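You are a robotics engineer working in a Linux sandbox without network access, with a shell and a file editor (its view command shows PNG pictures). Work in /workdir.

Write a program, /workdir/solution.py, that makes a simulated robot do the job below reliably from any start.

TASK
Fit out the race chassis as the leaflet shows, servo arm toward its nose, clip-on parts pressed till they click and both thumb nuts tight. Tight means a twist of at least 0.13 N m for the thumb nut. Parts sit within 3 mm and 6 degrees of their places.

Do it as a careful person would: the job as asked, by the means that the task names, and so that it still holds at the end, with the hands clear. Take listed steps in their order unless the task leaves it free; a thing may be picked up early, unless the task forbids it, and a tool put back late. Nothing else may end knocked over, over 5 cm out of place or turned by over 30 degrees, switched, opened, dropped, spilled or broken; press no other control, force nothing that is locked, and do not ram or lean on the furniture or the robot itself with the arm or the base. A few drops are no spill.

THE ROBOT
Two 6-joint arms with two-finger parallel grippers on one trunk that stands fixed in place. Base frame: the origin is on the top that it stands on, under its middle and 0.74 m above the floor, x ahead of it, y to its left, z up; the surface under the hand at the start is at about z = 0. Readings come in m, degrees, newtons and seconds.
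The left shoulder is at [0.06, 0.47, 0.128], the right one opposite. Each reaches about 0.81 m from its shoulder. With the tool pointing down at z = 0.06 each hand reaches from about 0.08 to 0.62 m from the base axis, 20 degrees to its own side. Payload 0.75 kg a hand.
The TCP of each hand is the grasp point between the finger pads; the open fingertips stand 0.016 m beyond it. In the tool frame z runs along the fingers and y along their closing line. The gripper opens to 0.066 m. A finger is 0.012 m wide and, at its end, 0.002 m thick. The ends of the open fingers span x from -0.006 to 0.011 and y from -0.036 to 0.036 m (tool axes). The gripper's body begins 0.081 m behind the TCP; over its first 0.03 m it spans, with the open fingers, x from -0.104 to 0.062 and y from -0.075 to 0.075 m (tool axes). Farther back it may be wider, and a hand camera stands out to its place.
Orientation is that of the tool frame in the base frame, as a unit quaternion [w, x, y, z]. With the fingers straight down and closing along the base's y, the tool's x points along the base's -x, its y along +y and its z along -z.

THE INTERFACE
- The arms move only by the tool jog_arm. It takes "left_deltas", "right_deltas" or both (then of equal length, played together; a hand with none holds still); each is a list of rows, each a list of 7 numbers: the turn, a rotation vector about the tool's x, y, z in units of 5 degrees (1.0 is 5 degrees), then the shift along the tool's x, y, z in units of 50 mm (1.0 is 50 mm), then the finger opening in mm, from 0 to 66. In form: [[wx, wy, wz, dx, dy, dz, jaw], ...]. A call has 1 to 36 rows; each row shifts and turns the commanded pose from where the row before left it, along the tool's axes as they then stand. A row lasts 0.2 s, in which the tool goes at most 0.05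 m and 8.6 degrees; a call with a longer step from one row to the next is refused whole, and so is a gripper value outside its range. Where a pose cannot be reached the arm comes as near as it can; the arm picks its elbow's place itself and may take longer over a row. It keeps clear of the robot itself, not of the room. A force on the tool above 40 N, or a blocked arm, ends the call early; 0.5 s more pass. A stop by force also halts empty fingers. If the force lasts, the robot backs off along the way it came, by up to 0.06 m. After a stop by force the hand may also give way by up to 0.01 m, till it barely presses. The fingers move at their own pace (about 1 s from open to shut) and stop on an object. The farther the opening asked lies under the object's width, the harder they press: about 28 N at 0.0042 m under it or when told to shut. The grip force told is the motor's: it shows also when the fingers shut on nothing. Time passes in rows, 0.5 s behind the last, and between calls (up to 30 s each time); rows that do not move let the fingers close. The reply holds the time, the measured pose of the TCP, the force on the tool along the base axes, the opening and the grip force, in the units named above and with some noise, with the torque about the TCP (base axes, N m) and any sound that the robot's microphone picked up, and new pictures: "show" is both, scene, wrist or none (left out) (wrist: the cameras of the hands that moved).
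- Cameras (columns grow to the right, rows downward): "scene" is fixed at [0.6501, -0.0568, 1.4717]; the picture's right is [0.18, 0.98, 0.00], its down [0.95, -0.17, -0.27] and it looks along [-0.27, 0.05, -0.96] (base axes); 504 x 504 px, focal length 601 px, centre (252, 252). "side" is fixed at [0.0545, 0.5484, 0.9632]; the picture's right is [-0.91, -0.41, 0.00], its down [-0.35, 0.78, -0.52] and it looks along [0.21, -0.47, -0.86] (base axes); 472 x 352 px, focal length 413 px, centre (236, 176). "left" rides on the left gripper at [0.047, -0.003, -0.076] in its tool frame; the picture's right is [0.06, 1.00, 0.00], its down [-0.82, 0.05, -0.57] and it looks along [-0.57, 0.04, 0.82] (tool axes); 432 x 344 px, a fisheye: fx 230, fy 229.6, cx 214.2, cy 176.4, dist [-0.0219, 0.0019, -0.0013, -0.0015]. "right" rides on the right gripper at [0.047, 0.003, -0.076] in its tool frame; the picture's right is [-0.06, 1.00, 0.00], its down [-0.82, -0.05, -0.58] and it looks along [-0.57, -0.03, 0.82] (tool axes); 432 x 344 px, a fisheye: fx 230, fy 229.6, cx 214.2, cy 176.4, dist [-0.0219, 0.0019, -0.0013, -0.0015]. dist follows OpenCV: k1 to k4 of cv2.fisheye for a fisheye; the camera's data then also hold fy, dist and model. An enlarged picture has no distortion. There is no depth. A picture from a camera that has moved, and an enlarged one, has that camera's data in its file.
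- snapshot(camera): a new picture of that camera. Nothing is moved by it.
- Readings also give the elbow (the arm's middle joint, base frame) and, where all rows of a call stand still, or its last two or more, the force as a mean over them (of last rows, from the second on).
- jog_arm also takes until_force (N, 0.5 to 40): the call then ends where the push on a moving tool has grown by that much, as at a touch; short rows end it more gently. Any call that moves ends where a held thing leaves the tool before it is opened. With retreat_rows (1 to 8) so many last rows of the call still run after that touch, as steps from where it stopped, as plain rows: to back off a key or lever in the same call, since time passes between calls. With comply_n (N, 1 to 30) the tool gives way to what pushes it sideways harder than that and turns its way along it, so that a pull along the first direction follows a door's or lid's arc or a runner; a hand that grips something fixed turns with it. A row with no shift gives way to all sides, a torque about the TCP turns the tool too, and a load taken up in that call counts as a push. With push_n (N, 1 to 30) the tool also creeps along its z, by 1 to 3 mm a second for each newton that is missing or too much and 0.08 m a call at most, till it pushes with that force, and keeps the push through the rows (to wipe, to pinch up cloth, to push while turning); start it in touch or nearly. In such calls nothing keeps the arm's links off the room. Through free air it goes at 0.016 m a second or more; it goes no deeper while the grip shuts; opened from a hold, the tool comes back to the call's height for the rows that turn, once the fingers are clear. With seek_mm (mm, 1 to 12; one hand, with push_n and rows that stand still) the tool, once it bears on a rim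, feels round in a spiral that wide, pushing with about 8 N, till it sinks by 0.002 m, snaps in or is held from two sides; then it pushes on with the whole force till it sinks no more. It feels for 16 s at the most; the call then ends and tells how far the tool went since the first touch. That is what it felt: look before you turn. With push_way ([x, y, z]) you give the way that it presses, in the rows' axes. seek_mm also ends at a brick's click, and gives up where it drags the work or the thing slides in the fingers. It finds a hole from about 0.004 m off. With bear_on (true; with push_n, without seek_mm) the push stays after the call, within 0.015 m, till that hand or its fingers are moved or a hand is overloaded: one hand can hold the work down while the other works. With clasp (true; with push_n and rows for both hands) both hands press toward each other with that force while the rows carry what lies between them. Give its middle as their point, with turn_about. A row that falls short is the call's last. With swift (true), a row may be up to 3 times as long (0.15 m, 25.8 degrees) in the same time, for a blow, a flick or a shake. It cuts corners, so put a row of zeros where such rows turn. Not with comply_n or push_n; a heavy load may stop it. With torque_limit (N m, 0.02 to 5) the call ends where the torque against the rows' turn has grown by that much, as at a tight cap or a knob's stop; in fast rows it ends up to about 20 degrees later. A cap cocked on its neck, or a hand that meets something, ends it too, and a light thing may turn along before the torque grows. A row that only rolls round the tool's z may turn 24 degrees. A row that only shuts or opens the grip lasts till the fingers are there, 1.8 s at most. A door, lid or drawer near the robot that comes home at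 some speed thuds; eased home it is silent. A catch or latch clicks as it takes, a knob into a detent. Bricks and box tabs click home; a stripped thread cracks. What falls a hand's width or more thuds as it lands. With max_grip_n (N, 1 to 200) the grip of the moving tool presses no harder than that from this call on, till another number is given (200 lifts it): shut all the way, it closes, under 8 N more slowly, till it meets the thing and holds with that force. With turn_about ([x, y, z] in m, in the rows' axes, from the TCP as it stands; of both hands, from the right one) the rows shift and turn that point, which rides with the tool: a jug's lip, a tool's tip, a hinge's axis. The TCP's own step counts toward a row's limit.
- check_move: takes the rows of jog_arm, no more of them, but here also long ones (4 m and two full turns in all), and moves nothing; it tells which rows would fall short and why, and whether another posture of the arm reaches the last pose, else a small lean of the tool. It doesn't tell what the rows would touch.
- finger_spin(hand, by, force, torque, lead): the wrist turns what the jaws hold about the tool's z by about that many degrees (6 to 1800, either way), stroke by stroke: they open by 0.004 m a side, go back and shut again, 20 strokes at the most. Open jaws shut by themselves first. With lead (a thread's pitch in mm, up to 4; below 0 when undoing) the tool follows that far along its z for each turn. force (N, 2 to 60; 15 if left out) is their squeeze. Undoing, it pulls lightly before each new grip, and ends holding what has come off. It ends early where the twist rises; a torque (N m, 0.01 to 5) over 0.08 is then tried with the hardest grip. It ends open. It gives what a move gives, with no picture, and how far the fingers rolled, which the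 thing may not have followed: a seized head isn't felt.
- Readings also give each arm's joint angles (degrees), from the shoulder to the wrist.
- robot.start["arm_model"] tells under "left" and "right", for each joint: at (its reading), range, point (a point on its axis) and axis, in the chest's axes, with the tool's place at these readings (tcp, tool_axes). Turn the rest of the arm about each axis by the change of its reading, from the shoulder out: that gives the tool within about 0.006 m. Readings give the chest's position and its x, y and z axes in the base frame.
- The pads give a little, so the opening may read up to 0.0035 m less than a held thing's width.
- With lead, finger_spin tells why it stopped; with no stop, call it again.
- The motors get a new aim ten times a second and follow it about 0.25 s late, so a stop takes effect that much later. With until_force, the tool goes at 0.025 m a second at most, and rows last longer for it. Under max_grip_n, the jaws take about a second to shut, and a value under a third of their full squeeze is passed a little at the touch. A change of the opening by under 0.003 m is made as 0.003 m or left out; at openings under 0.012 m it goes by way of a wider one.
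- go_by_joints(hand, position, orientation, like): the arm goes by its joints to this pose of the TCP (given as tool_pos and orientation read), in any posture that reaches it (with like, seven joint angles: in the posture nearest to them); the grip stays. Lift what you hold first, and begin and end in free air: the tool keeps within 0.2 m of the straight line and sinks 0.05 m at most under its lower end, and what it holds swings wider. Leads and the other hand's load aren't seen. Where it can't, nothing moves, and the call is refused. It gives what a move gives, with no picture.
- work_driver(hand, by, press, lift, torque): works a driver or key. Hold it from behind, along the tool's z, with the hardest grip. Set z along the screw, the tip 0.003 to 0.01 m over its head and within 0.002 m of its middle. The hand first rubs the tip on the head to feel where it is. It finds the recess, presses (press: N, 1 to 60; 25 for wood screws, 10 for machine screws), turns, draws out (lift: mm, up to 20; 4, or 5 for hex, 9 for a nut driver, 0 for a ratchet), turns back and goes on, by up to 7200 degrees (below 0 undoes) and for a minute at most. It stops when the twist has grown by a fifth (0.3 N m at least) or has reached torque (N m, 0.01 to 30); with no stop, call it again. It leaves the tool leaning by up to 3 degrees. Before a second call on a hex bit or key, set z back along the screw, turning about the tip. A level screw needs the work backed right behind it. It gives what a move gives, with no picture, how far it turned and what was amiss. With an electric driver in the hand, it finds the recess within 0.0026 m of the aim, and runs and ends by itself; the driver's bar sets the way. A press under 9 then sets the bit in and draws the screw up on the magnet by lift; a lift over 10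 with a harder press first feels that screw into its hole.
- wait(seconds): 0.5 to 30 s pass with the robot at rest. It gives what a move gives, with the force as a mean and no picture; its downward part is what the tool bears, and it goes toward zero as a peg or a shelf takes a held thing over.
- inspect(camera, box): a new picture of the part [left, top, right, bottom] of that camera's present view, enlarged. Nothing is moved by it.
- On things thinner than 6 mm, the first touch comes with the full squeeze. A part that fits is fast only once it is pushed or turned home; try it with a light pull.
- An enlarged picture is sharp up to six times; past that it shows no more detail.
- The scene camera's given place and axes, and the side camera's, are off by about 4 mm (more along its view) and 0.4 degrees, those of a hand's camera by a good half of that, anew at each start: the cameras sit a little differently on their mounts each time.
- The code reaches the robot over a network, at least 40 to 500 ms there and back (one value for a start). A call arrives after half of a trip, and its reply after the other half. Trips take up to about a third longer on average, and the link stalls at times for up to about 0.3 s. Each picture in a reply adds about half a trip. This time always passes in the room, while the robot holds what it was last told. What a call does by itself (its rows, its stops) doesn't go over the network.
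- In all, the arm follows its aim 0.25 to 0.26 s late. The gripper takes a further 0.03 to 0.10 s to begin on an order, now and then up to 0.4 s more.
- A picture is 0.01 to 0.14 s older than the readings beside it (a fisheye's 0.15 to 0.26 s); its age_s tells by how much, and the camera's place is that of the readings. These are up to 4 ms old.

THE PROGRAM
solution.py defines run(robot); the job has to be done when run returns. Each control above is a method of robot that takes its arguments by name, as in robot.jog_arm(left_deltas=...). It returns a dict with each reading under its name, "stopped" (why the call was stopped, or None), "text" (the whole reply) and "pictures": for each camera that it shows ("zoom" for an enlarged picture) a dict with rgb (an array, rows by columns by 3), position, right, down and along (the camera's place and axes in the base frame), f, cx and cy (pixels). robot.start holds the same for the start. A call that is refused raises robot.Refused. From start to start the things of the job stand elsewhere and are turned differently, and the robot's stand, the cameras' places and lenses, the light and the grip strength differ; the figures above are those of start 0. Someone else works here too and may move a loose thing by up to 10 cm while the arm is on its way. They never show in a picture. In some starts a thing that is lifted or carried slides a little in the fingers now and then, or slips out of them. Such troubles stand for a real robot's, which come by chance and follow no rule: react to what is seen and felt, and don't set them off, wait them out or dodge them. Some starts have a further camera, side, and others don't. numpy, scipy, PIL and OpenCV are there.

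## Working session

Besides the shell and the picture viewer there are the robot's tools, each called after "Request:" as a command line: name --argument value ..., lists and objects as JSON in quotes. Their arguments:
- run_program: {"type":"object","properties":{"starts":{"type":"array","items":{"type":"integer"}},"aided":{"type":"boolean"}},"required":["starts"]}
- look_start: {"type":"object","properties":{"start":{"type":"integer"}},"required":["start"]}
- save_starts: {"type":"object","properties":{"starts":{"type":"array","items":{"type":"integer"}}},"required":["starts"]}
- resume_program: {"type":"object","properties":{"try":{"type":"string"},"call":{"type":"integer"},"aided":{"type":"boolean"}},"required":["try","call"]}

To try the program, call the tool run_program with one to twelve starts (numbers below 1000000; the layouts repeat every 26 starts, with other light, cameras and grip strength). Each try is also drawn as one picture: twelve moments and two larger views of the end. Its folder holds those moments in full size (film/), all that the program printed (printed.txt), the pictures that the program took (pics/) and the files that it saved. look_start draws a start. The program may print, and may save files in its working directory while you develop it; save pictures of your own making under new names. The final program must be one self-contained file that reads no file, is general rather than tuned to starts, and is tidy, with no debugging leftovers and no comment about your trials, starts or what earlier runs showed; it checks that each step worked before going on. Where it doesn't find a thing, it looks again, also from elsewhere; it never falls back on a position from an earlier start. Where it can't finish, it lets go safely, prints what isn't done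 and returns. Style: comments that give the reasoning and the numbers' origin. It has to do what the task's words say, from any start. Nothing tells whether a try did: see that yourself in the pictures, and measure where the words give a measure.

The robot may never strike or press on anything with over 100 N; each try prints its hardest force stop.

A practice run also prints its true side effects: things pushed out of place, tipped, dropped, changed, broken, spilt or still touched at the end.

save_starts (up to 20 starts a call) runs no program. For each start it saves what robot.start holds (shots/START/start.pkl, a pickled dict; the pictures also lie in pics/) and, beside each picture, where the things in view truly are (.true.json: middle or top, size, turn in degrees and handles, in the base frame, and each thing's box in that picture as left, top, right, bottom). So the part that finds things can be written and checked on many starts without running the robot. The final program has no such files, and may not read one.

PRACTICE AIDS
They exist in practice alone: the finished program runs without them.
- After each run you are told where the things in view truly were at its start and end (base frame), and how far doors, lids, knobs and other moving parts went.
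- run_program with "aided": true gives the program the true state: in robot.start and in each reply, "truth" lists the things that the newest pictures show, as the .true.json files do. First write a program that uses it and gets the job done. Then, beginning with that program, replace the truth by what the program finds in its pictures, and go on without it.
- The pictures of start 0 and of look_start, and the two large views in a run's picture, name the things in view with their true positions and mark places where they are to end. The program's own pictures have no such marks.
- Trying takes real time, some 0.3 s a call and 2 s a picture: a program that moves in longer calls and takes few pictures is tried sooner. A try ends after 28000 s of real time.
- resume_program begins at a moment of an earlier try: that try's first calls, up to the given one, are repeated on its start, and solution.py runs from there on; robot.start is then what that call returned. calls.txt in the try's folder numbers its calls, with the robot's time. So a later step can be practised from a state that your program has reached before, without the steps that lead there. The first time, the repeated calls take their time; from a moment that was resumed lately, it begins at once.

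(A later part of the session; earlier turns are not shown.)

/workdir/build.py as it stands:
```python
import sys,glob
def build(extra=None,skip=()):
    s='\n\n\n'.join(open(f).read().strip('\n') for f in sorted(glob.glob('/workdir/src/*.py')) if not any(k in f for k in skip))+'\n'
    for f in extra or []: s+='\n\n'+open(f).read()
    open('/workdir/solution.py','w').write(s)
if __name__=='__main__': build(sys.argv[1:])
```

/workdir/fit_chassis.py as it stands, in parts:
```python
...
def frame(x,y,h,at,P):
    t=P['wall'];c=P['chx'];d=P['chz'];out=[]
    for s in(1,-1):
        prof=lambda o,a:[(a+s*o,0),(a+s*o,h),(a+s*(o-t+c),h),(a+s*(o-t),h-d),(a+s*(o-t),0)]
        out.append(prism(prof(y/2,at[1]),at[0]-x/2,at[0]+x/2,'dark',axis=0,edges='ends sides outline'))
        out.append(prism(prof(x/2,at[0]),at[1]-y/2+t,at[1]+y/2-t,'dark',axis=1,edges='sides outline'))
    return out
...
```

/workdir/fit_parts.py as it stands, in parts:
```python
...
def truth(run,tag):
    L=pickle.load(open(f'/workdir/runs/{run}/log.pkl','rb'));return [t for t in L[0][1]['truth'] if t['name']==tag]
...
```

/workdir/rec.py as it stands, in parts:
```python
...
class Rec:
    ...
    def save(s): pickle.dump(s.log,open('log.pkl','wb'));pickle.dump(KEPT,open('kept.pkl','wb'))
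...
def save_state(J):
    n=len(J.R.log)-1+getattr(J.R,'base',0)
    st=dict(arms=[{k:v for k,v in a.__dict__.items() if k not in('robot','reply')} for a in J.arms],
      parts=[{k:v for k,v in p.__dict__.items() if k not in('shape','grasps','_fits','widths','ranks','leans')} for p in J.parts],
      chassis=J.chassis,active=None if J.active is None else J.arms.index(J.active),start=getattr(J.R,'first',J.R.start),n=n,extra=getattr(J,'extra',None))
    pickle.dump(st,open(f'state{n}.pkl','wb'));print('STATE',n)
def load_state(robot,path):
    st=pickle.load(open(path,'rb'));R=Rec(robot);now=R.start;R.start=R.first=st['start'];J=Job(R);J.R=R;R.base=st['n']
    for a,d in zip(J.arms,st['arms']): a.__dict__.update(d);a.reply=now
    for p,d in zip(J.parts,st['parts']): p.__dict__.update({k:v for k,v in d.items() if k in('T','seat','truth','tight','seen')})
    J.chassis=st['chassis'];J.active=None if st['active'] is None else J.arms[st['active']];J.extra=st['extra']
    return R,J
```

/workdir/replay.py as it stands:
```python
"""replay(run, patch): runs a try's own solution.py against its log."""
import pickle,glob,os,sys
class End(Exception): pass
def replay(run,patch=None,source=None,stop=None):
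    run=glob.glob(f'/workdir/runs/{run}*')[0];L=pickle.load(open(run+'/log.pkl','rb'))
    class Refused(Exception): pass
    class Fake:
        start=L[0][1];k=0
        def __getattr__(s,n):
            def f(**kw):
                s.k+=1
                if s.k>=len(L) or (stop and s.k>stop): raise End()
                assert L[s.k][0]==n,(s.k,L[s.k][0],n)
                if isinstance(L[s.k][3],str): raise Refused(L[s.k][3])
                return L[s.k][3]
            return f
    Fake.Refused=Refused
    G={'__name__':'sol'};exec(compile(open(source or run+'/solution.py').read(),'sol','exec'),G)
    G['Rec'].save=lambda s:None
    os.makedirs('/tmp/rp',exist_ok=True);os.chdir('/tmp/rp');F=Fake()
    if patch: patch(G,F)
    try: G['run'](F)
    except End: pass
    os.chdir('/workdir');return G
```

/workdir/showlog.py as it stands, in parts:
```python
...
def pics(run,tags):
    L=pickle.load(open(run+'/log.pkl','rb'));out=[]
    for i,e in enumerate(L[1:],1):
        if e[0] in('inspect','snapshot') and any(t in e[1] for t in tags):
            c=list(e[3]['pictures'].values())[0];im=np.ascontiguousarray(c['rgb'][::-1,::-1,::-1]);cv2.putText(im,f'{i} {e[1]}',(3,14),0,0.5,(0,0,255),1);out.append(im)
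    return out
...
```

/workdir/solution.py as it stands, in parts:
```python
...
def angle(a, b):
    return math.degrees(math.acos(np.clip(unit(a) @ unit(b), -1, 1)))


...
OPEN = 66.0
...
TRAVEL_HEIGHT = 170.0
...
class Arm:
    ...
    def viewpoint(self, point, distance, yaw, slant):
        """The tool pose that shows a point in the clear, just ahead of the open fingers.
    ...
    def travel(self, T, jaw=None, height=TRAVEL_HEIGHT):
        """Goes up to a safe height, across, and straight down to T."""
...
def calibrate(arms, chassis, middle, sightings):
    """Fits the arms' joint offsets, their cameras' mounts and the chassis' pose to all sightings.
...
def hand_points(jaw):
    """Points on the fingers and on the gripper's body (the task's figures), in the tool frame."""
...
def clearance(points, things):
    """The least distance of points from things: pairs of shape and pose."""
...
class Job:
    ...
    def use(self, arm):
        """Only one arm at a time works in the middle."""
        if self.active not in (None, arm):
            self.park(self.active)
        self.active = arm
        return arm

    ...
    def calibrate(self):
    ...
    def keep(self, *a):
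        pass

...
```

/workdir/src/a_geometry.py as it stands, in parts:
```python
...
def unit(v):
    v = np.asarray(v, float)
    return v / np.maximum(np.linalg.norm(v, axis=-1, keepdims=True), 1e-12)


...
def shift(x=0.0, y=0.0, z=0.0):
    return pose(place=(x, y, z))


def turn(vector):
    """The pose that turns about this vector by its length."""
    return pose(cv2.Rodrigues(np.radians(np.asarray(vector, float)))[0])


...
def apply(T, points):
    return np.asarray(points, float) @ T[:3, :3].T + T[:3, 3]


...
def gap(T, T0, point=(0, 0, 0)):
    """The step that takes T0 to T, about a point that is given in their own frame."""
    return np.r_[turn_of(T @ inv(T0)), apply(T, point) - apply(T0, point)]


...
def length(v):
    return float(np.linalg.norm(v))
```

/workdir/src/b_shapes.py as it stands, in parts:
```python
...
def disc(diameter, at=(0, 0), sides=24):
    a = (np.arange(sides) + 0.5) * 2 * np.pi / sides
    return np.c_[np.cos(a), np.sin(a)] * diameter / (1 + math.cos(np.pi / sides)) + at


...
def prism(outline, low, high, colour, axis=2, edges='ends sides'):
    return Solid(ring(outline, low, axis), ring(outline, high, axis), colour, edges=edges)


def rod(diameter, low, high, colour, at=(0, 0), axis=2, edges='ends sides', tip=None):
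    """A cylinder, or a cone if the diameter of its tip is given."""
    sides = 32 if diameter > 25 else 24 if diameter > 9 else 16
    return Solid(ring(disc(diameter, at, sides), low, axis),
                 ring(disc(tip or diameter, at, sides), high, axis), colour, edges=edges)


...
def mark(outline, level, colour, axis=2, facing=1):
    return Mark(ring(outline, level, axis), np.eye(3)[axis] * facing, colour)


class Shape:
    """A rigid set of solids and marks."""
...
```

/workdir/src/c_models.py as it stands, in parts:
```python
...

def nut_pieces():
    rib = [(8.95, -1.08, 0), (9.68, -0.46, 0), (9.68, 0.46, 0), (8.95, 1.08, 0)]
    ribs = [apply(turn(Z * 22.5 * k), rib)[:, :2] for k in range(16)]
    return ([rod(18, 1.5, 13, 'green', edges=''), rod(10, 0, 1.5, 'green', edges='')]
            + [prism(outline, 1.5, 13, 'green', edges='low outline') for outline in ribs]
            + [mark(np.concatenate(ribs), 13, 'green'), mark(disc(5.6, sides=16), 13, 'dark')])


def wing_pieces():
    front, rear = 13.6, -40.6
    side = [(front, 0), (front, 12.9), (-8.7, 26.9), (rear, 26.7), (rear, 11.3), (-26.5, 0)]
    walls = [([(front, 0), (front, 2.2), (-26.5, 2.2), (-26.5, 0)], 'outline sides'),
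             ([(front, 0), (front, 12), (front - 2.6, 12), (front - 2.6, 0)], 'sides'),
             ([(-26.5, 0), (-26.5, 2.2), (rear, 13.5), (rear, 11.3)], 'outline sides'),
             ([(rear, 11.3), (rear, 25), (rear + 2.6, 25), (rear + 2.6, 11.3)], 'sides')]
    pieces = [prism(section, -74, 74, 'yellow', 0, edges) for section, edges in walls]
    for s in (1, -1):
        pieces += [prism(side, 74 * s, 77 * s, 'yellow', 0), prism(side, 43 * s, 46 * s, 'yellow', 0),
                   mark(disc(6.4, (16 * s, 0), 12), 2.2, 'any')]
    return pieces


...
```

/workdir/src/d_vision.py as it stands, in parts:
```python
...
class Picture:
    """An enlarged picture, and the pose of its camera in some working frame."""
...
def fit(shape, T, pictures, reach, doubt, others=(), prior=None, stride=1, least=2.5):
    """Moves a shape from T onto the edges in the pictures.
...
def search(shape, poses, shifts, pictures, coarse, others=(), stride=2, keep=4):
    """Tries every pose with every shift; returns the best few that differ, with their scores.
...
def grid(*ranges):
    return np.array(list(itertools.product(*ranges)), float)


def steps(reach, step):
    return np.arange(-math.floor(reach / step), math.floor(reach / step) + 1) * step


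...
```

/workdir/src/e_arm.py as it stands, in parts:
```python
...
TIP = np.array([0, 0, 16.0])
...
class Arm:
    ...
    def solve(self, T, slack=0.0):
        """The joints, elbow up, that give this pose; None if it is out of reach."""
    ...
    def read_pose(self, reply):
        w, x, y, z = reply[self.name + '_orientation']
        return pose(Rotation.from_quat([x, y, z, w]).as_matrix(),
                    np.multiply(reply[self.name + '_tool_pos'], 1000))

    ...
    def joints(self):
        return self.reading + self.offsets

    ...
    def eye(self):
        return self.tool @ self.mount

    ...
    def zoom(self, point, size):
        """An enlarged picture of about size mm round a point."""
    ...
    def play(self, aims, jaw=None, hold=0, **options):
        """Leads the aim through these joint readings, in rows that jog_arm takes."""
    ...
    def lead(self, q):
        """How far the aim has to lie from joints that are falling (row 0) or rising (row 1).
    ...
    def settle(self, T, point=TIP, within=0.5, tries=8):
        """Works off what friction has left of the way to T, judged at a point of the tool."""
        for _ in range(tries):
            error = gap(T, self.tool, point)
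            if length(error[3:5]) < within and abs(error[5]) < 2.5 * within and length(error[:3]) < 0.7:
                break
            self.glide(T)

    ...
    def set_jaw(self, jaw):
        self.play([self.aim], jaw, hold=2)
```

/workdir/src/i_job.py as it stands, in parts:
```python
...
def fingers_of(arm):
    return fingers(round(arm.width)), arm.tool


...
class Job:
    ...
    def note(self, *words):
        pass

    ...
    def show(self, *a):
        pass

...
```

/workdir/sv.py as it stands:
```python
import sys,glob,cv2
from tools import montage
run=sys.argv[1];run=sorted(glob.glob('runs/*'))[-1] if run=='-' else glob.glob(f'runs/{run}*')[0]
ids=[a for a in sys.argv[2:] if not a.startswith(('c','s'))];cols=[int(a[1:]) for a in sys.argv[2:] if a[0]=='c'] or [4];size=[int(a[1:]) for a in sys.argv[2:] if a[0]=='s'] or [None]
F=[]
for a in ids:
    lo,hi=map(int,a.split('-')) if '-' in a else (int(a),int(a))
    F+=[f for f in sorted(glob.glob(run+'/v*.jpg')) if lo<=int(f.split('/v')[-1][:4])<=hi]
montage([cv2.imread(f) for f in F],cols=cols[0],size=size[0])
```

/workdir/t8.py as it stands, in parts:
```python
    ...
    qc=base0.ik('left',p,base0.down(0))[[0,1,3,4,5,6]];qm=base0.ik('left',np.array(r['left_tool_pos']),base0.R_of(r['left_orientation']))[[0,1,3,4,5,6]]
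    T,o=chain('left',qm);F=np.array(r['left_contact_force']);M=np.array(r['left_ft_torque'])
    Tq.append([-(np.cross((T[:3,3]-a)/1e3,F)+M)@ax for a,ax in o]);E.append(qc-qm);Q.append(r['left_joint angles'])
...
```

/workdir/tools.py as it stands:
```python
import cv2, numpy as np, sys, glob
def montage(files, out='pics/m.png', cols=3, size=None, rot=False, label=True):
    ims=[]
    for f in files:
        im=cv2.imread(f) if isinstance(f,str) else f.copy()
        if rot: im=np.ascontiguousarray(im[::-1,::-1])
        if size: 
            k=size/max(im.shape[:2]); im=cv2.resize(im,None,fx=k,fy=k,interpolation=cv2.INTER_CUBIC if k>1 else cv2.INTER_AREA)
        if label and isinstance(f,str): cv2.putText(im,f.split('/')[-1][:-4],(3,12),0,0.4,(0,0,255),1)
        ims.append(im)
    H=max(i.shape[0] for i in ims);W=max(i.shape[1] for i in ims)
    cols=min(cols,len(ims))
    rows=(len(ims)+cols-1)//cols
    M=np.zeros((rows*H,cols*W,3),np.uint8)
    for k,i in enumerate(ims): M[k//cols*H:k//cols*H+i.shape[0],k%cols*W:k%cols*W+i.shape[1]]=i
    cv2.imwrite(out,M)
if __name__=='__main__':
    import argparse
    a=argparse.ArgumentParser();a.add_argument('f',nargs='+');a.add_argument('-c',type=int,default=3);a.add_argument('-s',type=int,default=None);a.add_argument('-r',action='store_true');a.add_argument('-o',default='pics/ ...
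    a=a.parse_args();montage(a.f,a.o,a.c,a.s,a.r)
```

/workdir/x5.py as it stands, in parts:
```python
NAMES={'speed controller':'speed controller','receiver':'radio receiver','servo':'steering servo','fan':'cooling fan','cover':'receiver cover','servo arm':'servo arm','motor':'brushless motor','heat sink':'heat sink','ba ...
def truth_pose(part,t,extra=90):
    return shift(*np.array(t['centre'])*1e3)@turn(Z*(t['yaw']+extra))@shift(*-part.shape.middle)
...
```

Request:
resume_program --try "022_start18" --call 111 --aided true

```text
start 18: the program ran to its end; ended at 336 s after 42 calls; force stops 0; side effects: racer nut is still touched; picture: runs/023_start18/film.png
truly, at the start (base frame, m): steering servo middle [0.209, 0.362, 0.028], turned 81.0 degrees; radio receiver middle [0.209, 0.317, 0.014], turned -86.0 degrees; speed controller middle [0.336, 0.262, 0.017], turned -178.0 degrees; brushless motor middle [0.188, -0.375, 0.024], turned -90.0 degrees; race battery middle [0.202, -0.31, 0.019], turned -101.0 degrees; battery brace middle [0.449, -0.36, 0.014], turned 83.0 degrees; buggy wing middle [0.365, -0.292, 0.02], turned -90.0 degrees; servo arm middle [0.285, 0.266, 0.013], turned -151.0 degrees; receiver cover middle [0.288, 0.378, 0.016], turned 101.0 degrees; cooling fan middle [0.359, 0.371, 0.012], turned -161.0 degrees; heat sink middle [0.261, -0.422, 0.019], turned -123.0 degrees; thumb nut middle [0.461, 0.235, 0.013], turned 97.0 degrees; thumb nut middle [0.436, 0.32, 0.013], turned -119.0 degrees; wing clamp middle [0.22, 0.265, 0.013], turned 52.0 degrees; race chassis middle [0.325, -0.015, 0.052], turned -90.0 degrees; set-up jig middle [0.325, -0.004, 0.007], turned -90.0 degrees
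truly, at the end (base frame, m): steering servo middle [0.209, 0.362, 0.028], turned 81.0 degrees; radio receiver middle [0.209, 0.317, 0.014], turned -86.0 degrees; speed controller middle [0.336, 0.262, 0.017], turned -178.0 degrees; brushless motor middle [0.188, -0.375, 0.024], turned -90.0 degrees; race battery middle [0.324, -0.014, 0.041], turned -90.0 degrees; battery brace middle [0.324, -0.013, 0.061], turned -90.0 degrees; buggy wing middle [0.365, -0.292, 0.02], turned -90.0 degrees; servo arm middle [0.285, 0.266, 0.013], turned -151.0 degrees; receiver cover middle [0.288, 0.378, 0.016], turned 101.0 degrees; cooling fan middle [0.359, 0.371, 0.012], turned -161.0 degrees; heat sink middle [0.261, -0.422, 0.019], turned -123.0 degrees; thumb nut middle [0.265, -0.013, 0.068], turned -90.0 degrees; thumb nut middle [0.436, 0.32, 0.013], turned -119.0 degrees; wing clamp middle [0.22, 0.265, 0.013], turned 52.0 degrees; race chassis middle [0.325, -0.014, 0.052], turned -90.0 degrees; set-up jig middle [0.325, -0.004, 0.007], turned -90.0 degrees
[8] measure nut [np.float64(0.65), np.float64(0.64), np.float64(0.64), np.float64(0.64), np.float64(0.65)] [ 1.14  1.93 -0.41 -0.42  1.62  0.86]
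[8] plan nut left seat 0.01 lean 0.0 tip [0. 0. 4.] w 18.6 x [-0.71 -0.71 -0.  ]
[12] hover 0.73 [ 0.34 -1.63 -0.12 -0.09 -0.23 -1.8 ]
[17] at grasp [ 0.12  0.09 -0.37 -0.61  0.25 -0.52]
[18] width 17.6 18.6 33.3
[20] in hand 0.8 [-1.03 -1.64  0.39 -0.38 -0.07  0.67]
[25] in hand 0.71 [-0.11  0.72 -0.    0.05  0.04  0.  ]
[26] chassis 0.75 480.57 [ 0.03  0.09  0.04 -0.52  0.82  0.3 ]
[34] over seat [-0.02  0.11 -0.22 -0.56  0.12 16.21]
[35] in hand 0.73 [-0.09 -0.1  -0.06  0.04  0.01 -0.06]
[36] chassis 0.74 495.38 [-0.    0.12 -0.02  0.03  0.12 -0.18]
[39] over seat [ 0.06 -0.01  0.07 -0.21  0.35 13.45]
[40] pressed [ 0.14 -0.15 -0.25  1.03  0.71  3.37]
[41] in hand 0.72 [ 0.12 -0.76  0.15  0.12 -0.02 -0.2 ]
[42] chassis 0.72 470.65 [-0.04  0.06  0.   -0.23  0.3   0.39]
[42] seated [ 0.63 -0.84 -0.38  1.26  0.37  3.17] [-0.18  0.08 19.88]
STATE 153
.
.
.
.
.
```

```bash
cd /workdir; ls runs/023_start18/*.pkl; python sv.py 023 35 36 41 42 c4 s400; cat > x6.py <<'E'
def tq(arm): return float(np.dot(arm.reply[arm.name+'_ft_torque'],arm.read_pose(arm.reply)[:3,2]))
def nut_truth(r,near):
    t=min([t for t in r.get('truth',[]) if t['name']=='thumb nut'],key=lambda t:length(np.array(t['centre'])*1e3-near),default=None)
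    return t and (t['centre'],t['yaw'],t['tilt'],t['foot_top_z'])
def run(robot):
    R,J=load_state(robot,'/workdir/runs/023_start18/state153.pkl')
    arm=J.arms[0];part=J.parts[10];stud=J.chassis@part.seats[0];held=J.extra
    try:
        total=0
        for k in range(9):
            out=[]
            while arm.joints[5]*arm.side<135:
                q=arm.joints.copy();q[5]+=30*arm.side
                a=arm.aim.copy();a[5]=q[5]-arm.offsets[5];arm.play([a],hold=1);total+=30;out.append((round(tq(arm),2),round(arm.side*(a[5]-arm.reading[5]),2)))
            J.note('stroke',total,apply(arm.tool,TIP)-stud[:3,3],out,arm.width,arm.heard.replace('None',''))
            z=apply(arm.tool,TIP)[2]
            arm.play([arm.reading+arm.lead(arm.joints).mean(0)],jaw=27,hold=2)
            a=arm.aim.copy();a[5]=-160*arm.side;arm.play([a],hold=1)
            T=arm.tool;T=shift(*(stud[:2,3]-apply(T,TIP)[:2]),0)@T;arm.settle(T)
            pic=arm.zoom(apply(T,TIP),45);oth=[fingers_of(arm)]
            b=search(part.shape,[stud@turn(Z*s) for s in part.spins],grid(steps(2,.7),steps(2,.7),np.arange(-1,8,.7)),[pic],.35,oth)
            f=fit(part.shape,b[0][1],[pic],8,(1,1,5,1,1,3),oth);J.show([pic],part,f.T)
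            J.note('nut',f.support,gap(f.T,stud),nut_truth(R.log[-1][3],stud[:3,3]))
            arm.set_jaw(0);save_state(J)
        print('.\n'*2)
    finally: R.save()
E
python build.py rec.py x5.py x6.py
```

```text
runs/023_start18/kept.pkl
runs/023_start18/log.pkl
runs/023_start18/state153.pkl
```

View /workdir/pics/m.png

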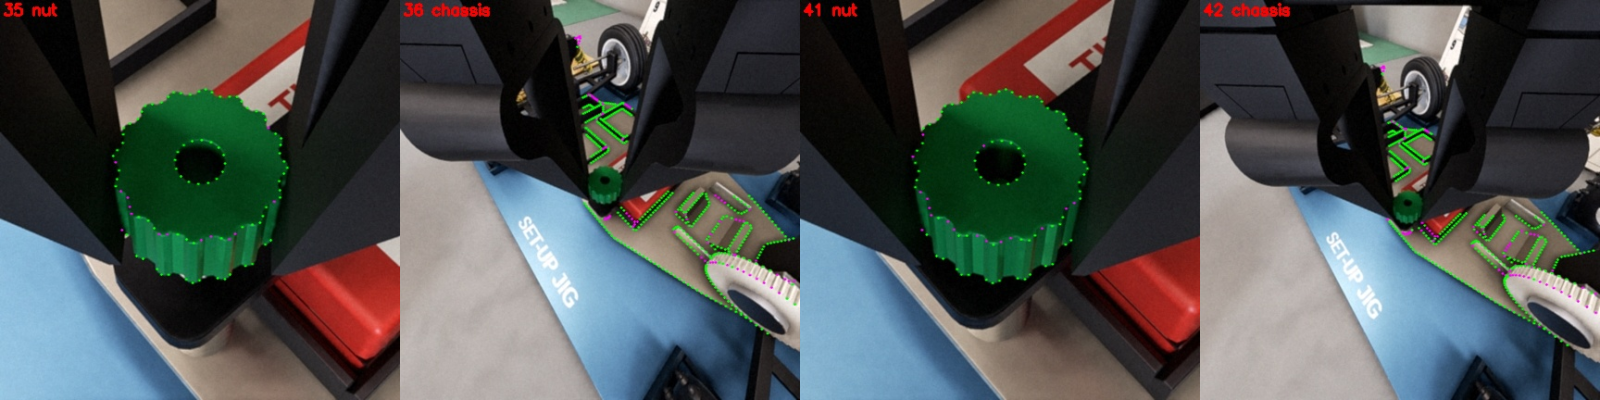

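Request:
resume_program --try "023_start18" --call 153 --aided true

```text
start 18: the program crashed; ended at 569 s after 98 calls; force stops 0; side effects: racer nut is still touched; picture: runs/024_start18/film.png
truly, at the start (base frame, m): steering servo middle [0.209, 0.362, 0.028], turned 81.0 degrees; radio receiver middle [0.209, 0.317, 0.014], turned -86.0 degrees; speed controller middle [0.336, 0.262, 0.017], turned -178.0 degrees; brushless motor middle [0.188, -0.375, 0.024], turned -90.0 degrees; race battery middle [0.202, -0.31, 0.019], turned -101.0 degrees; battery brace middle [0.449, -0.36, 0.014], turned 83.0 degrees; buggy wing middle [0.365, -0.292, 0.02], turned -90.0 degrees; servo arm middle [0.285, 0.266, 0.013], turned -151.0 degrees; receiver cover middle [0.288, 0.378, 0.016], turned 101.0 degrees; cooling fan middle [0.359, 0.371, 0.012], turned -161.0 degrees; heat sink middle [0.261, -0.422, 0.019], turned -123.0 degrees; thumb nut middle [0.461, 0.235, 0.013], turned 97.0 degrees; thumb nut middle [0.436, 0.32, 0.013], turned -119.0 degrees; wing clamp middle [0.22, 0.265, 0.013], turned 52.0 degrees; race chassis middle [0.325, -0.015, 0.052], turned -90.0 degrees; set-up jig middle [0.325, -0.004, 0.007], turned -90.0 degrees
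truly, at the end (base frame, m): steering servo middle [0.209, 0.362, 0.028], turned 81.0 degrees; radio receiver middle [0.209, 0.317, 0.014], turned -86.0 degrees; speed controller middle [0.336, 0.262, 0.017], turned -178.0 degrees; brushless motor middle [0.188, -0.375, 0.024], turned -90.0 degrees; race battery middle [0.325, -0.011, 0.041], turned -90.0 degrees; battery brace middle [0.324, -0.01, 0.061], turned -90.0 degrees; buggy wing middle [0.365, -0.292, 0.02], turned -90.0 degrees; servo arm middle [0.285, 0.266, 0.013], turned -151.0 degrees; receiver cover middle [0.288, 0.378, 0.016], turned 101.0 degrees; cooling fan middle [0.359, 0.371, 0.012], turned -161.0 degrees; heat sink middle [0.261, -0.422, 0.019], turned -123.0 degrees; thumb nut middle [0.265, -0.01, 0.064], turned -63.0 degrees; thumb nut middle [0.436, 0.32, 0.013], turned -119.0 degrees; wing clamp middle [0.22, 0.265, 0.013], turned 52.0 degrees; race chassis middle [0.325, -0.012, 0.052], turned -90.0 degrees; set-up jig middle [0.325, -0.004, 0.007], turned -90.0 degrees
0.4   0.03  1.16 -0.03  1.38  1.39] ([0.264, -0.013, 0.067], 68.0, 0, [0.061, 0.074])
STATE 183
[40] stroke 870 [0.09 0.   8.55] [(0.01, np.float64(0.3)), (-0.02, np.float64(0.5)), (-0.09, np.float64(0.7)), (-0.01, np.float64(0.57)), (-0.02, np.float64(0.23)), (-0.09, np.float64(0.6)), (-0.08, np.float64(0.71)), (-0.06, np.float64(0.77)), (-0.03, np.float64(0.13)), (-0.03, np.float64(0.19))] 17.6 
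[45] nut 0.77 [0.24 0.05 3.92 0.1  1.03 0.8 ] ([0.265, -0.013, 0.066], 139.0, 0, [0.06, 0.073])
STATE 199
[56] stroke 1170 [ 0.06 -0.2   8.75] [(-0.05, np.float64(0.51)), (-0.08, np.float64(0.59)), (-0.03, np.float64(0.64)), (-0.05, np.float64(0.58)), (-0.05, np.float64(1.03)), (-0.02, np.float64(0.57)), (-0.02, np.float64(0.69)), (0.01, np.float64(0.65)), (-0.02, np.float64(0.52)), (-0.03, np.float64(0.6))] 17.6 
[61] nut 0.76 [0.36 0.14 1.41 0.21 1.09 0.33] ([0.265, -0.013, 0.066], -156.0, 0, [0.059, 0.072])
STATE 215
[72] stroke 1470 [ 0.11  1.25 10.45] [(-0.05, np.float64(0.43)), (-0.03, np.float64(0.64)), (-0.09, np.float64(0.48)), (-0.06, np.float64(0.43)), (-0.07, np.float64(0.6)), (-0.04, np.float64(0.65)), (-0.09, np.float64(0.57)), (-0.09, np.float64(0.73)), (-0.06, np.float64(0.27)), (-0.03, np.float64(0.59))] 17.6 
[79] nut 0.78 [ 0.31  0.14 -2.99  0.14  2.37 -0.11] ([0.265, -0.012, 0.065], -93.0, 0, [0.059, 0.072])
STATE 233
[90] stroke 1770 [ 1.65  0.77 13.3 ] [(-0.04, np.float64(0.24)), (-0.09, np.float64(0.24)), (-0.05, np.float64(0.5)), (-0.09, np.float64(0.78)), (-0.05, np.float64(0.38)), (0.02, np.float64(0.33)), (-0.05, np.float64(0.63)), (-0.04, np.float64(0.4)), (-0.07, np.float64(0.49)), (-0.06, np.float64(0.9))] 17.2 
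[95] nut 0.75 [ 0.19 -0.03 12.77 -0.01  2.87 -0.97] ([0.264, -0.011, 0.064], -32.0, 0, [0.058, 0.071])
STATE 249
Traceback (most recent call last):
  File "solution.py", line 1465, in run
    a=arm.aim.copy();a[5]=q[5]-arm.offsets[5];arm.play([a],hold=1);total+=30;out.append((round(tq(arm),2),round(arm.side*(a[5]-arm.reading[5]),2)))
                                              ~~~~~~~~^^^^^^^^^^^^
  File "solution.py", line 811, in play
    raise Stopped(reply['stopped'] or 'out of reach')
<run_path>.Stopped: stopped in row 5 (left hand): the held thing left the tool; the commanded pose is now the measured one
```

```bash
cd /workdir; export OMP_NUM_THREADS=1 OPENBLAS_NUM_THREADS=1; cat > t16.py <<'E'
from replay import *
import numpy as np
for run,stop in (('023',12),('021',204)):
    got=[]
    def patch(G,F):
        G['Job'].note=lambda *a:None
        def show(s,pics,part,T,o=()):
            if getattr(part,'name','')=='nut' and T[2,3]<15 and pics[0].frame[2,3]>50: got.append((pics,T))
        G['Job'].show=show
    replay(run,patch,stop=stop)
    from dev import *
    for a,b in zip(got[::2],got[1::2]):
        P=[Picture(dict(rgb=p.rgb,f=p.f,cx=p.centre[0]+.5,cy=p.centre[1]+.5),p.frame) for p in a[0]+b[0]];out=[]
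        for p in P:
            S=Shape(nut_pieces())
            best=search(S,[a[1]@turn(Z*s) for s in np.arange(0,22.5,4.5)],grid(steps(3,.7),steps(3,.7),steps(3,1)),[p],0.35)
            f=max([fit(S,x[1],[p],8,(3,3,5,5,5,8)) for x in best],key=lambda f:f.support)
            out.append((p.frame[:3,3],apply(f.T,(0,0,13))))
        A=sum(np.eye(3)-np.outer(unit(c-e),unit(c-e)) for e,c in out);B=sum((np.eye(3)-np.outer(unit(c-e),unit(c-e)))@e for e,c in out);c0=np.linalg.solve(A,B)
        print(run,'top by rays',c0,'scale',[round(length(c0-e)/length(c-e),4) for e,c in out])
E
python t16.py | grep scale; grep -E "stroke|nut" runs/024*/printed.txt | head -4 | cut -c1-250
```

```text
023 top by rays [460.88 236.57  20.23] scale [0.9719, 0.9704, 0.9745]
021 top by rays [461.06 236.29  20.15] scale [0.9734, 0.9732, 0.9795]
021 top by rays [436.15 322.06  19.95] scale [0.9727, 0.9724, 0.9773]
[9] stroke 270 [-0.35  0.51  5.92] [(-0.06, np.float64(0.41)), (-0.04, np.float64(0.53)), (-0.03, np.float64(0.34)), (-0.06, np.float64(0.35)), (-0.05, np.float64(0.38)), (-0.03, np.float64(0.3)), (-0.03, np.float64(0.18)), (-0.04, np.float64(0.02)),
[13] nut 0.75 [0.24 0.12 1.94 0.15 0.95 2.05] ([0.265, -0.013, 0.068], 2.0, 0, [0.061, 0.074])
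[24] stroke 570 [-0.51  0.19  7.44] [(-0.06, np.float64(0.74)), (-0.04, np.float64(0.77)), (-0.06, np.float64(0.24)), (-0.07, np.float64(0.74)), (-0.09, np.float64(0.39)), (-0.04, np.float64(0.59)), (-0.05, np.float64(0.6)), (-0.09, np.float64(0.7)),
[29] nut 0.74 [ 0.4   0.03  1.16 -0.03  1.38  1.39] ([0.264, -0.013, 0.067], 68.0, 0, [0.061, 0.074])
```

```bash
cd /workdir; python - <<'E'
p='src/c_models.py';s=open(p).read()
a=s.index('def nut_pieces');b=s.index('def wing_pieces')
s=s[:a]+'''def nut_pieces():
    rib = [(8.7, -1.05, 0), (9.42, -0.45, 0), (9.42, 0.45, 0), (8.7, 1.05, 0)]
    ribs = [apply(turn(Z * 22.5 * k), rib)[:, :2] for k in range(16)]
    return ([rod(17.5, 1.8, 13, 'green', edges=''), rod(10, 0, 1.8, 'green', edges='')]
            + [prism(outline, 1.8, 13, 'green', edges='low outline') for outline in ribs]
            + [mark(np.concatenate(ribs), 13, 'green'), mark(disc(5.45, sides=16), 13, 'dark')])


'''+s[b:]
open(p,'w').write(s)
E
cat > x6.py <<'E'
def tq(arm): return float(np.dot(arm.reply[arm.name+'_ft_torque'],arm.read_pose(arm.reply)[:3,2]))
def nut_truth(r,near):
    t=min([t for t in r.get('truth',[]) if t['name']=='thumb nut'],key=lambda t:length(np.array(t['centre'])*1e3-near),default=None)
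    return t and (t['centre'],t['yaw'],t['tilt'],t['foot_top_z'])
def run(robot):
    R,J=load_state(robot,'/workdir/runs/024_start18/state233.pkl')
    arm=J.arms[0];part=J.parts[10];stud=J.chassis@part.seats[0];nut=stud
    def see():
        pic=arm.zoom(apply(nut,(0,0,6)),45);oth=[fingers_of(arm)]
        b=search(part.shape,[stud@turn(Z*s) for s in part.spins],grid(steps(4,.7),steps(4,.7),np.arange(-1,8,.7)),[pic],.35,oth)
        f=fit(part.shape,b[0][1],[pic],8,(.3,.3,5,2,2,3),oth);J.show([pic],part,f.T)
        J.note('nut',f.support,gap(f.T,stud),nut_truth(R.log[-1][3],stud[:3,3]));return f.T
    try:
        for k in range(9):
            out=[]
            arm.play([arm.reading+arm.lead(arm.joints).mean(0)],jaw=27,hold=2)
            a=arm.aim.copy();a[5]=-160*arm.side;arm.play([a],hold=1)
            nut=see()
            T=arm.tool;T=shift(*(apply(nut,(0,0,4.5))-apply(T,TIP)))@T;arm.settle(T)
            arm.set_jaw(0);save_state(J)
            while arm.joints[5]*arm.side<135:
                a=arm.aim.copy();a[5]+=8*arm.side;arm.play([a],hold=1);out.append(round(tq(arm),2))
                if out[-1]<-0.13: break
            J.note('stroke',apply(arm.tool,TIP)-nut[:3,3],out,arm.width,arm.heard.replace('None',''))
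            if out[-1]<-0.13: break
        r0=arm.reading[5]
        for c in range(60):
            a=arm.aim.copy();a[5]+=arm.side*1.5;arm.play([a],hold=2);print(f'{arm.side*(arm.reading[5]-r0):.1f}/{arm.side*(a[5]-arm.reading[5]):.1f}/{-tq(arm):.2f}'+arm.heard.replace('None',''),end='  ');arm.heard=''
            if abs(arm.reading[5])>170: break
        print()
        arm.play([arm.reading+arm.lead(arm.joints).mean(0)],jaw=27,hold=2);see()
    finally: R.save()
E
python build.py rec.py x5.py x6.py
```

```text
(no output)
```

Request:
resume_program --try "024_start18" --call 233 --aided true

```text
start 18: the program ran to its end; ended at 775 s after 171 calls; force stops 0; side effects: none; picture: runs/025_start18/film.png
truly, at the start (base frame, m): steering servo middle [0.209, 0.362, 0.028], turned 81.0 degrees; radio receiver middle [0.209, 0.317, 0.014], turned -86.0 degrees; speed controller middle [0.336, 0.262, 0.017], turned -178.0 degrees; brushless motor middle [0.188, -0.375, 0.024], turned -90.0 degrees; race battery middle [0.202, -0.31, 0.019], turned -101.0 degrees; battery brace middle [0.449, -0.36, 0.014], turned 83.0 degrees; buggy wing middle [0.365, -0.292, 0.02], turned -90.0 degrees; servo arm middle [0.285, 0.266, 0.013], turned -151.0 degrees; receiver cover middle [0.288, 0.378, 0.016], turned 101.0 degrees; cooling fan middle [0.359, 0.371, 0.012], turned -161.0 degrees; heat sink middle [0.261, -0.422, 0.019], turned -123.0 degrees; thumb nut middle [0.461, 0.235, 0.013], turned 97.0 degrees; thumb nut middle [0.436, 0.32, 0.013], turned -119.0 degrees; wing clamp middle [0.22, 0.265, 0.013], turned 52.0 degrees; race chassis middle [0.325, -0.015, 0.052], turned -90.0 degrees; set-up jig middle [0.325, -0.004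, 0.007], turned -90.0 degrees
truly, at the end (base frame, m): steering servo middle [0.209, 0.362, 0.028], turned 81.0 degrees; radio receiver middle [0.209, 0.317, 0.014], turned -86.0 degrees; speed controller middle [0.336, 0.262, 0.017], turned -178.0 degrees; brushless motor middle [0.188, -0.375, 0.024], turned -90.0 degrees; race battery middle [0.324, -0.012, 0.041], turned -90.0 degrees; battery brace middle [0.324, -0.012, 0.061], turned -91.0 degrees; buggy wing middle [0.365, -0.292, 0.02], turned -90.0 degrees; servo arm middle [0.285, 0.266, 0.013], turned -151.0 degrees; receiver cover middle [0.288, 0.378, 0.016], turned 101.0 degrees; cooling fan middle [0.359, 0.371, 0.012], turned -161.0 degrees; heat sink middle [0.261, -0.422, 0.019], turned -123.0 degrees; thumb nut middle [0.264, -0.012, 0.063], turned -129.0 degrees; thumb nut middle [0.436, 0.32, 0.013], turned -119.0 degrees; wing clamp middle [0.22, 0.265, 0.013], turned 52.0 degrees; race chassis middle [0.324, -0.013, 0.052], turned -90.0 degrees; set-up jig middle [0.325, -0.004, 0.007], turned -90.0 degrees
[3] nut 0.75 [ 0.1  -0.02 -6.74  0.3   1.34  1.95] ([0.265, -0.012, 0.065], -97.0, 0, [0.059, 0.072])
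STATE 238
[42] stroke [-0.08  0.28  2.73] [-0.02, -0.03, -0.01, -0.03, -0.04, -0.06, -0.08, -0.06, -0.04, -0.07, -0.01, -0.08, -0.04, -0.07, -0.04, -0.06, -0.07, -0.05, -0.05, -0.07, 0.01, -0.04, -0.05, -0.05, -0.04, -0.05, -0.04, -0.09, -0.03, -0.05, -0.06, -0.07, -0.03, -0.02, 0.01, -0.07, -0.05] 17.6 
[46] nut 0.75 [0.04 0.06 8.12 0.34 1.44 1.19] ([0.265, -0.012, 0.064], -37.0, 0, [0.058, 0.071])
STATE 280
[84] stroke [ 0.4  -0.14  4.31] [-0.03, -0.02, -0.06, -0.01, -0.04, -0.07, -0.04, -0.01, -0.04, -0.06, -0.03, -0.05, -0.04, -0.04, -0.02, -0.02, -0.01, -0.03, -0.03, -0.04, -0.04, -0.06, -0.06, -0.04, -0.0, -0.05, -0.07, -0.09, -0.04, -0.08, -0.03, -0.08, -0.05, -0.03, -0.07, -0.05, -0.01] 17.4 
[88] nut 0.73 [ 0.05  0.02 -1.15  0.02  1.55  0.68] ([0.265, -0.012, 0.064], 21.0, 0, [0.057, 0.07])
STATE 326
[109] stroke [-0.12  0.33  4.69] [-0.04, -0.0, -0.06, -0.03, -0.0, -0.06, 0.01, -0.02, 0.0, -0.05, -0.03, -0.05, -0.1, -0.08, -0.11, -0.21] 17.6 
1.5/1.1/0.19  3.0/1.2/0.20  4.3/1.3/0.18  5.8/1.4/0.21  7.5/1.1/0.23  8.9/1.3/0.22  10.1/1.5/0.22  11.8/1.3/0.23  13.2/1.5/0.29  15.0/1.2/0.22  16.1/1.6/0.26  17.9/1.3/0.19  19.4/1.3/0.24  21.0/1.2/0.21  22.3/1.4/0.17  24.1/1.1/0.19  25.4/1.3/0.22  27.1/1.1/0.13  28.5/1.2/0.12  29.9/1.2/0.16  31.6/1.1/0.11  33.2/1.0/0.07  34.8/0.9/0.08  36.2/0.9/0.12  37.7/1.0/0.11  39.0/1.2/0.17  40.4/1.3/0.19  41.6/1.5/0.24  43.3/1.4/0.20  44.5/1.7/0.25  46.0/1.7/0.26  47.6/1.5/0.25  49.1/1.6/0.25  50.6/1.6/0.24  51.9/1.7/0.29  53.3/1.9/0.27  55.0/1.7/0.26  56.4/1.8/0.25  57.8/1.8/0.24  59.9/1.3/0.09  61.5/1.2/0.09  62.9/1.3/0.12  64.8/0.8/0.12  66.1/1.0/0.18  67.4/1.3/0.17  68.8/1.3/0.16  70.3/1.3/0.19  72.1/1.1/0.15  73.3/1.4/0.20  74.6/1.6/0.24  76.2/1.5/0.22  77.9/1.3/0.14  80.1/0.6/0.00  81.2/1.0/0.08  82.5/1.1/0.10  85.0/0.2/0.01  86.1/0.5/-0.01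  87.7/0.5/0.04  89.1/0.5/0.04  90.3/0.9/0.07  
[171] nut 0.81 [-0.04  0.02  5.99  0.22  0.97  0.51] ([0.264, -0.012, 0.063], -129.0, 0, [0.057, 0.07])
```

```bash
cd /workdir; df -h . | tail -1
cat > x7.py <<'E'
def views(self, arm, point, distance, headings, slant=32):
    things = self.things()
    for heading in headings:
        for off, more in sorted(itertools.product(steps(180, 20), steps(30, 10)), key=lambda o: abs(o[0]) + 2.5 * abs(o[1])):
            T = arm.viewpoint(point, distance, heading + off, slant + more)
            if arm.solve(T) is not None and clearance(apply(T, hand_points(OPEN)), things) > 9:
                yield T
                break
Job.views=views
def run(robot):
    R=Rec(robot);J=Job(R);J.R=R;tr=list(robot.start['truth']);J.note=lambda *a:None
    try:
        t=[t for t in tr if t['name']=='race chassis'][0];J.chassis=shift(t['centre'][0]*1e3,t['centre'][1]*1e3,28);J.keep('truth',list(tr))
        for p in J.parts:
            p.truth=[t for t in tr if t['name']==NAMES[p.name]][0];tr.remove(p.truth);p.T=truth_pose(p,p.truth)
        J.active=J.arms[1]
        for arm in J.arms:
            J.use(arm);P=np.array([340,0,30.]);arm.travel(arm.viewpoint(P,400,55*arm.side,40));J.keep('overview',arm.name,arm.zoom(P,600))
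        J.calibrate();J.keep('chassis',J.chassis)
        for arm in J.arms[::-1]:
            J.use(arm)
            for x,y in [(-55,260),(125,260),(125,420),(-55,420)]:
                P=apply(J.chassis,(x,-y*arm.side,-15));b=math.degrees(math.atan2(*(P-arm.shoulder)[1::-1]))
                for T in J.views(arm,P,320,[b],20):
                    arm.travel(T,jaw=OPEN);J.keep('tile',arm.name,P,arm.zoom(P,270),arm.tool)
            for p in J.parts:
                if (p.T[1,3]<J.chassis[1,3])!=(arm.side>0): continue
                P=np.array(p.truth['centre'])*1e3;b=math.degrees(math.atan2(*(P-arm.shoulder)[1::-1]));pics=[]
                for T in J.views(arm,P,150+p.shape.radius,(b-45,b+45)):
                    arm.travel(T,jaw=OPEN,height=min(TRAVEL_HEIGHT,T[2,3]) if pics else TRAVEL_HEIGHT);pics.append(arm.zoom(P,2*p.shape.radius+45))
                J.keep('close',p.name,p.truth,pics,arm.name)
        arm.set_jaw(0);print('grip',arm.reply['left_grip_force'])
    finally: R.log=[];R.save()
E
python build.py rec.py x5.py x7.py; export OMP_NUM_THREADS=1; python - <<'E'
exec(open('/workdir/solution.py').read())
import pickle
class R: start=pickle.load(open('/workdir/shots/0/start.pkl','rb'))
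J=Job(R)
for arm in J.arms: print(arm.solve(arm.viewpoint(np.array([340,0,30.]),400,55*arm.side,40)))
for cx,cy in [(375,-15),(325,-115),(375,85),(325,85)]:
    J.chassis=shift(cx,cy,28)
    for arm in J.arms:
        o=[]
        for x,y in [(-55,260),(125,260),(125,420),(-55,420)]:
            P=apply(J.chassis,(x,-y*arm.side,-15));b=math.degrees(math.atan2(*(P-arm.shoulder)[1::-1]))
            T=next(J.views(arm,P,320,[b],20),None);o.append(None if T is None else (round(angle(P-(T@arm.mount)[:3,3],-Z)),round(T[2,3])))
        print(cx,cy,arm.name,o)
E
```

```text
/dev/vda        252G  2.3G   79G   3% /
[ 62.6  -14.03  97.23  -3.23  73.01   7.9 ]
[ 62.6  -14.02  97.26  -3.22  72.97   7.89]
375 -15 left [(20, 242), (20, 242), (20, 242), (20, 242)]
375 -15 right [(20, 242), (20, 242), (20, 242), (20, 242)]
325 -115 left [(20, 242), (20, 242), (20, 242), (20, 242)]
325 -115 right [(20, 242), (20, 242), (20, 242), (20, 242)]
375 85 left [(20, 242), (20, 242), (20, 242), (20, 242)]
375 85 right [(20, 242), (20, 242), (20, 242), (20, 242)]
325 85 left [(20, 242), (20, 242), (20, 242), (20, 242)]
325 85 right [(20, 242), (20, 242), (20, 242), (20, 242)]
```

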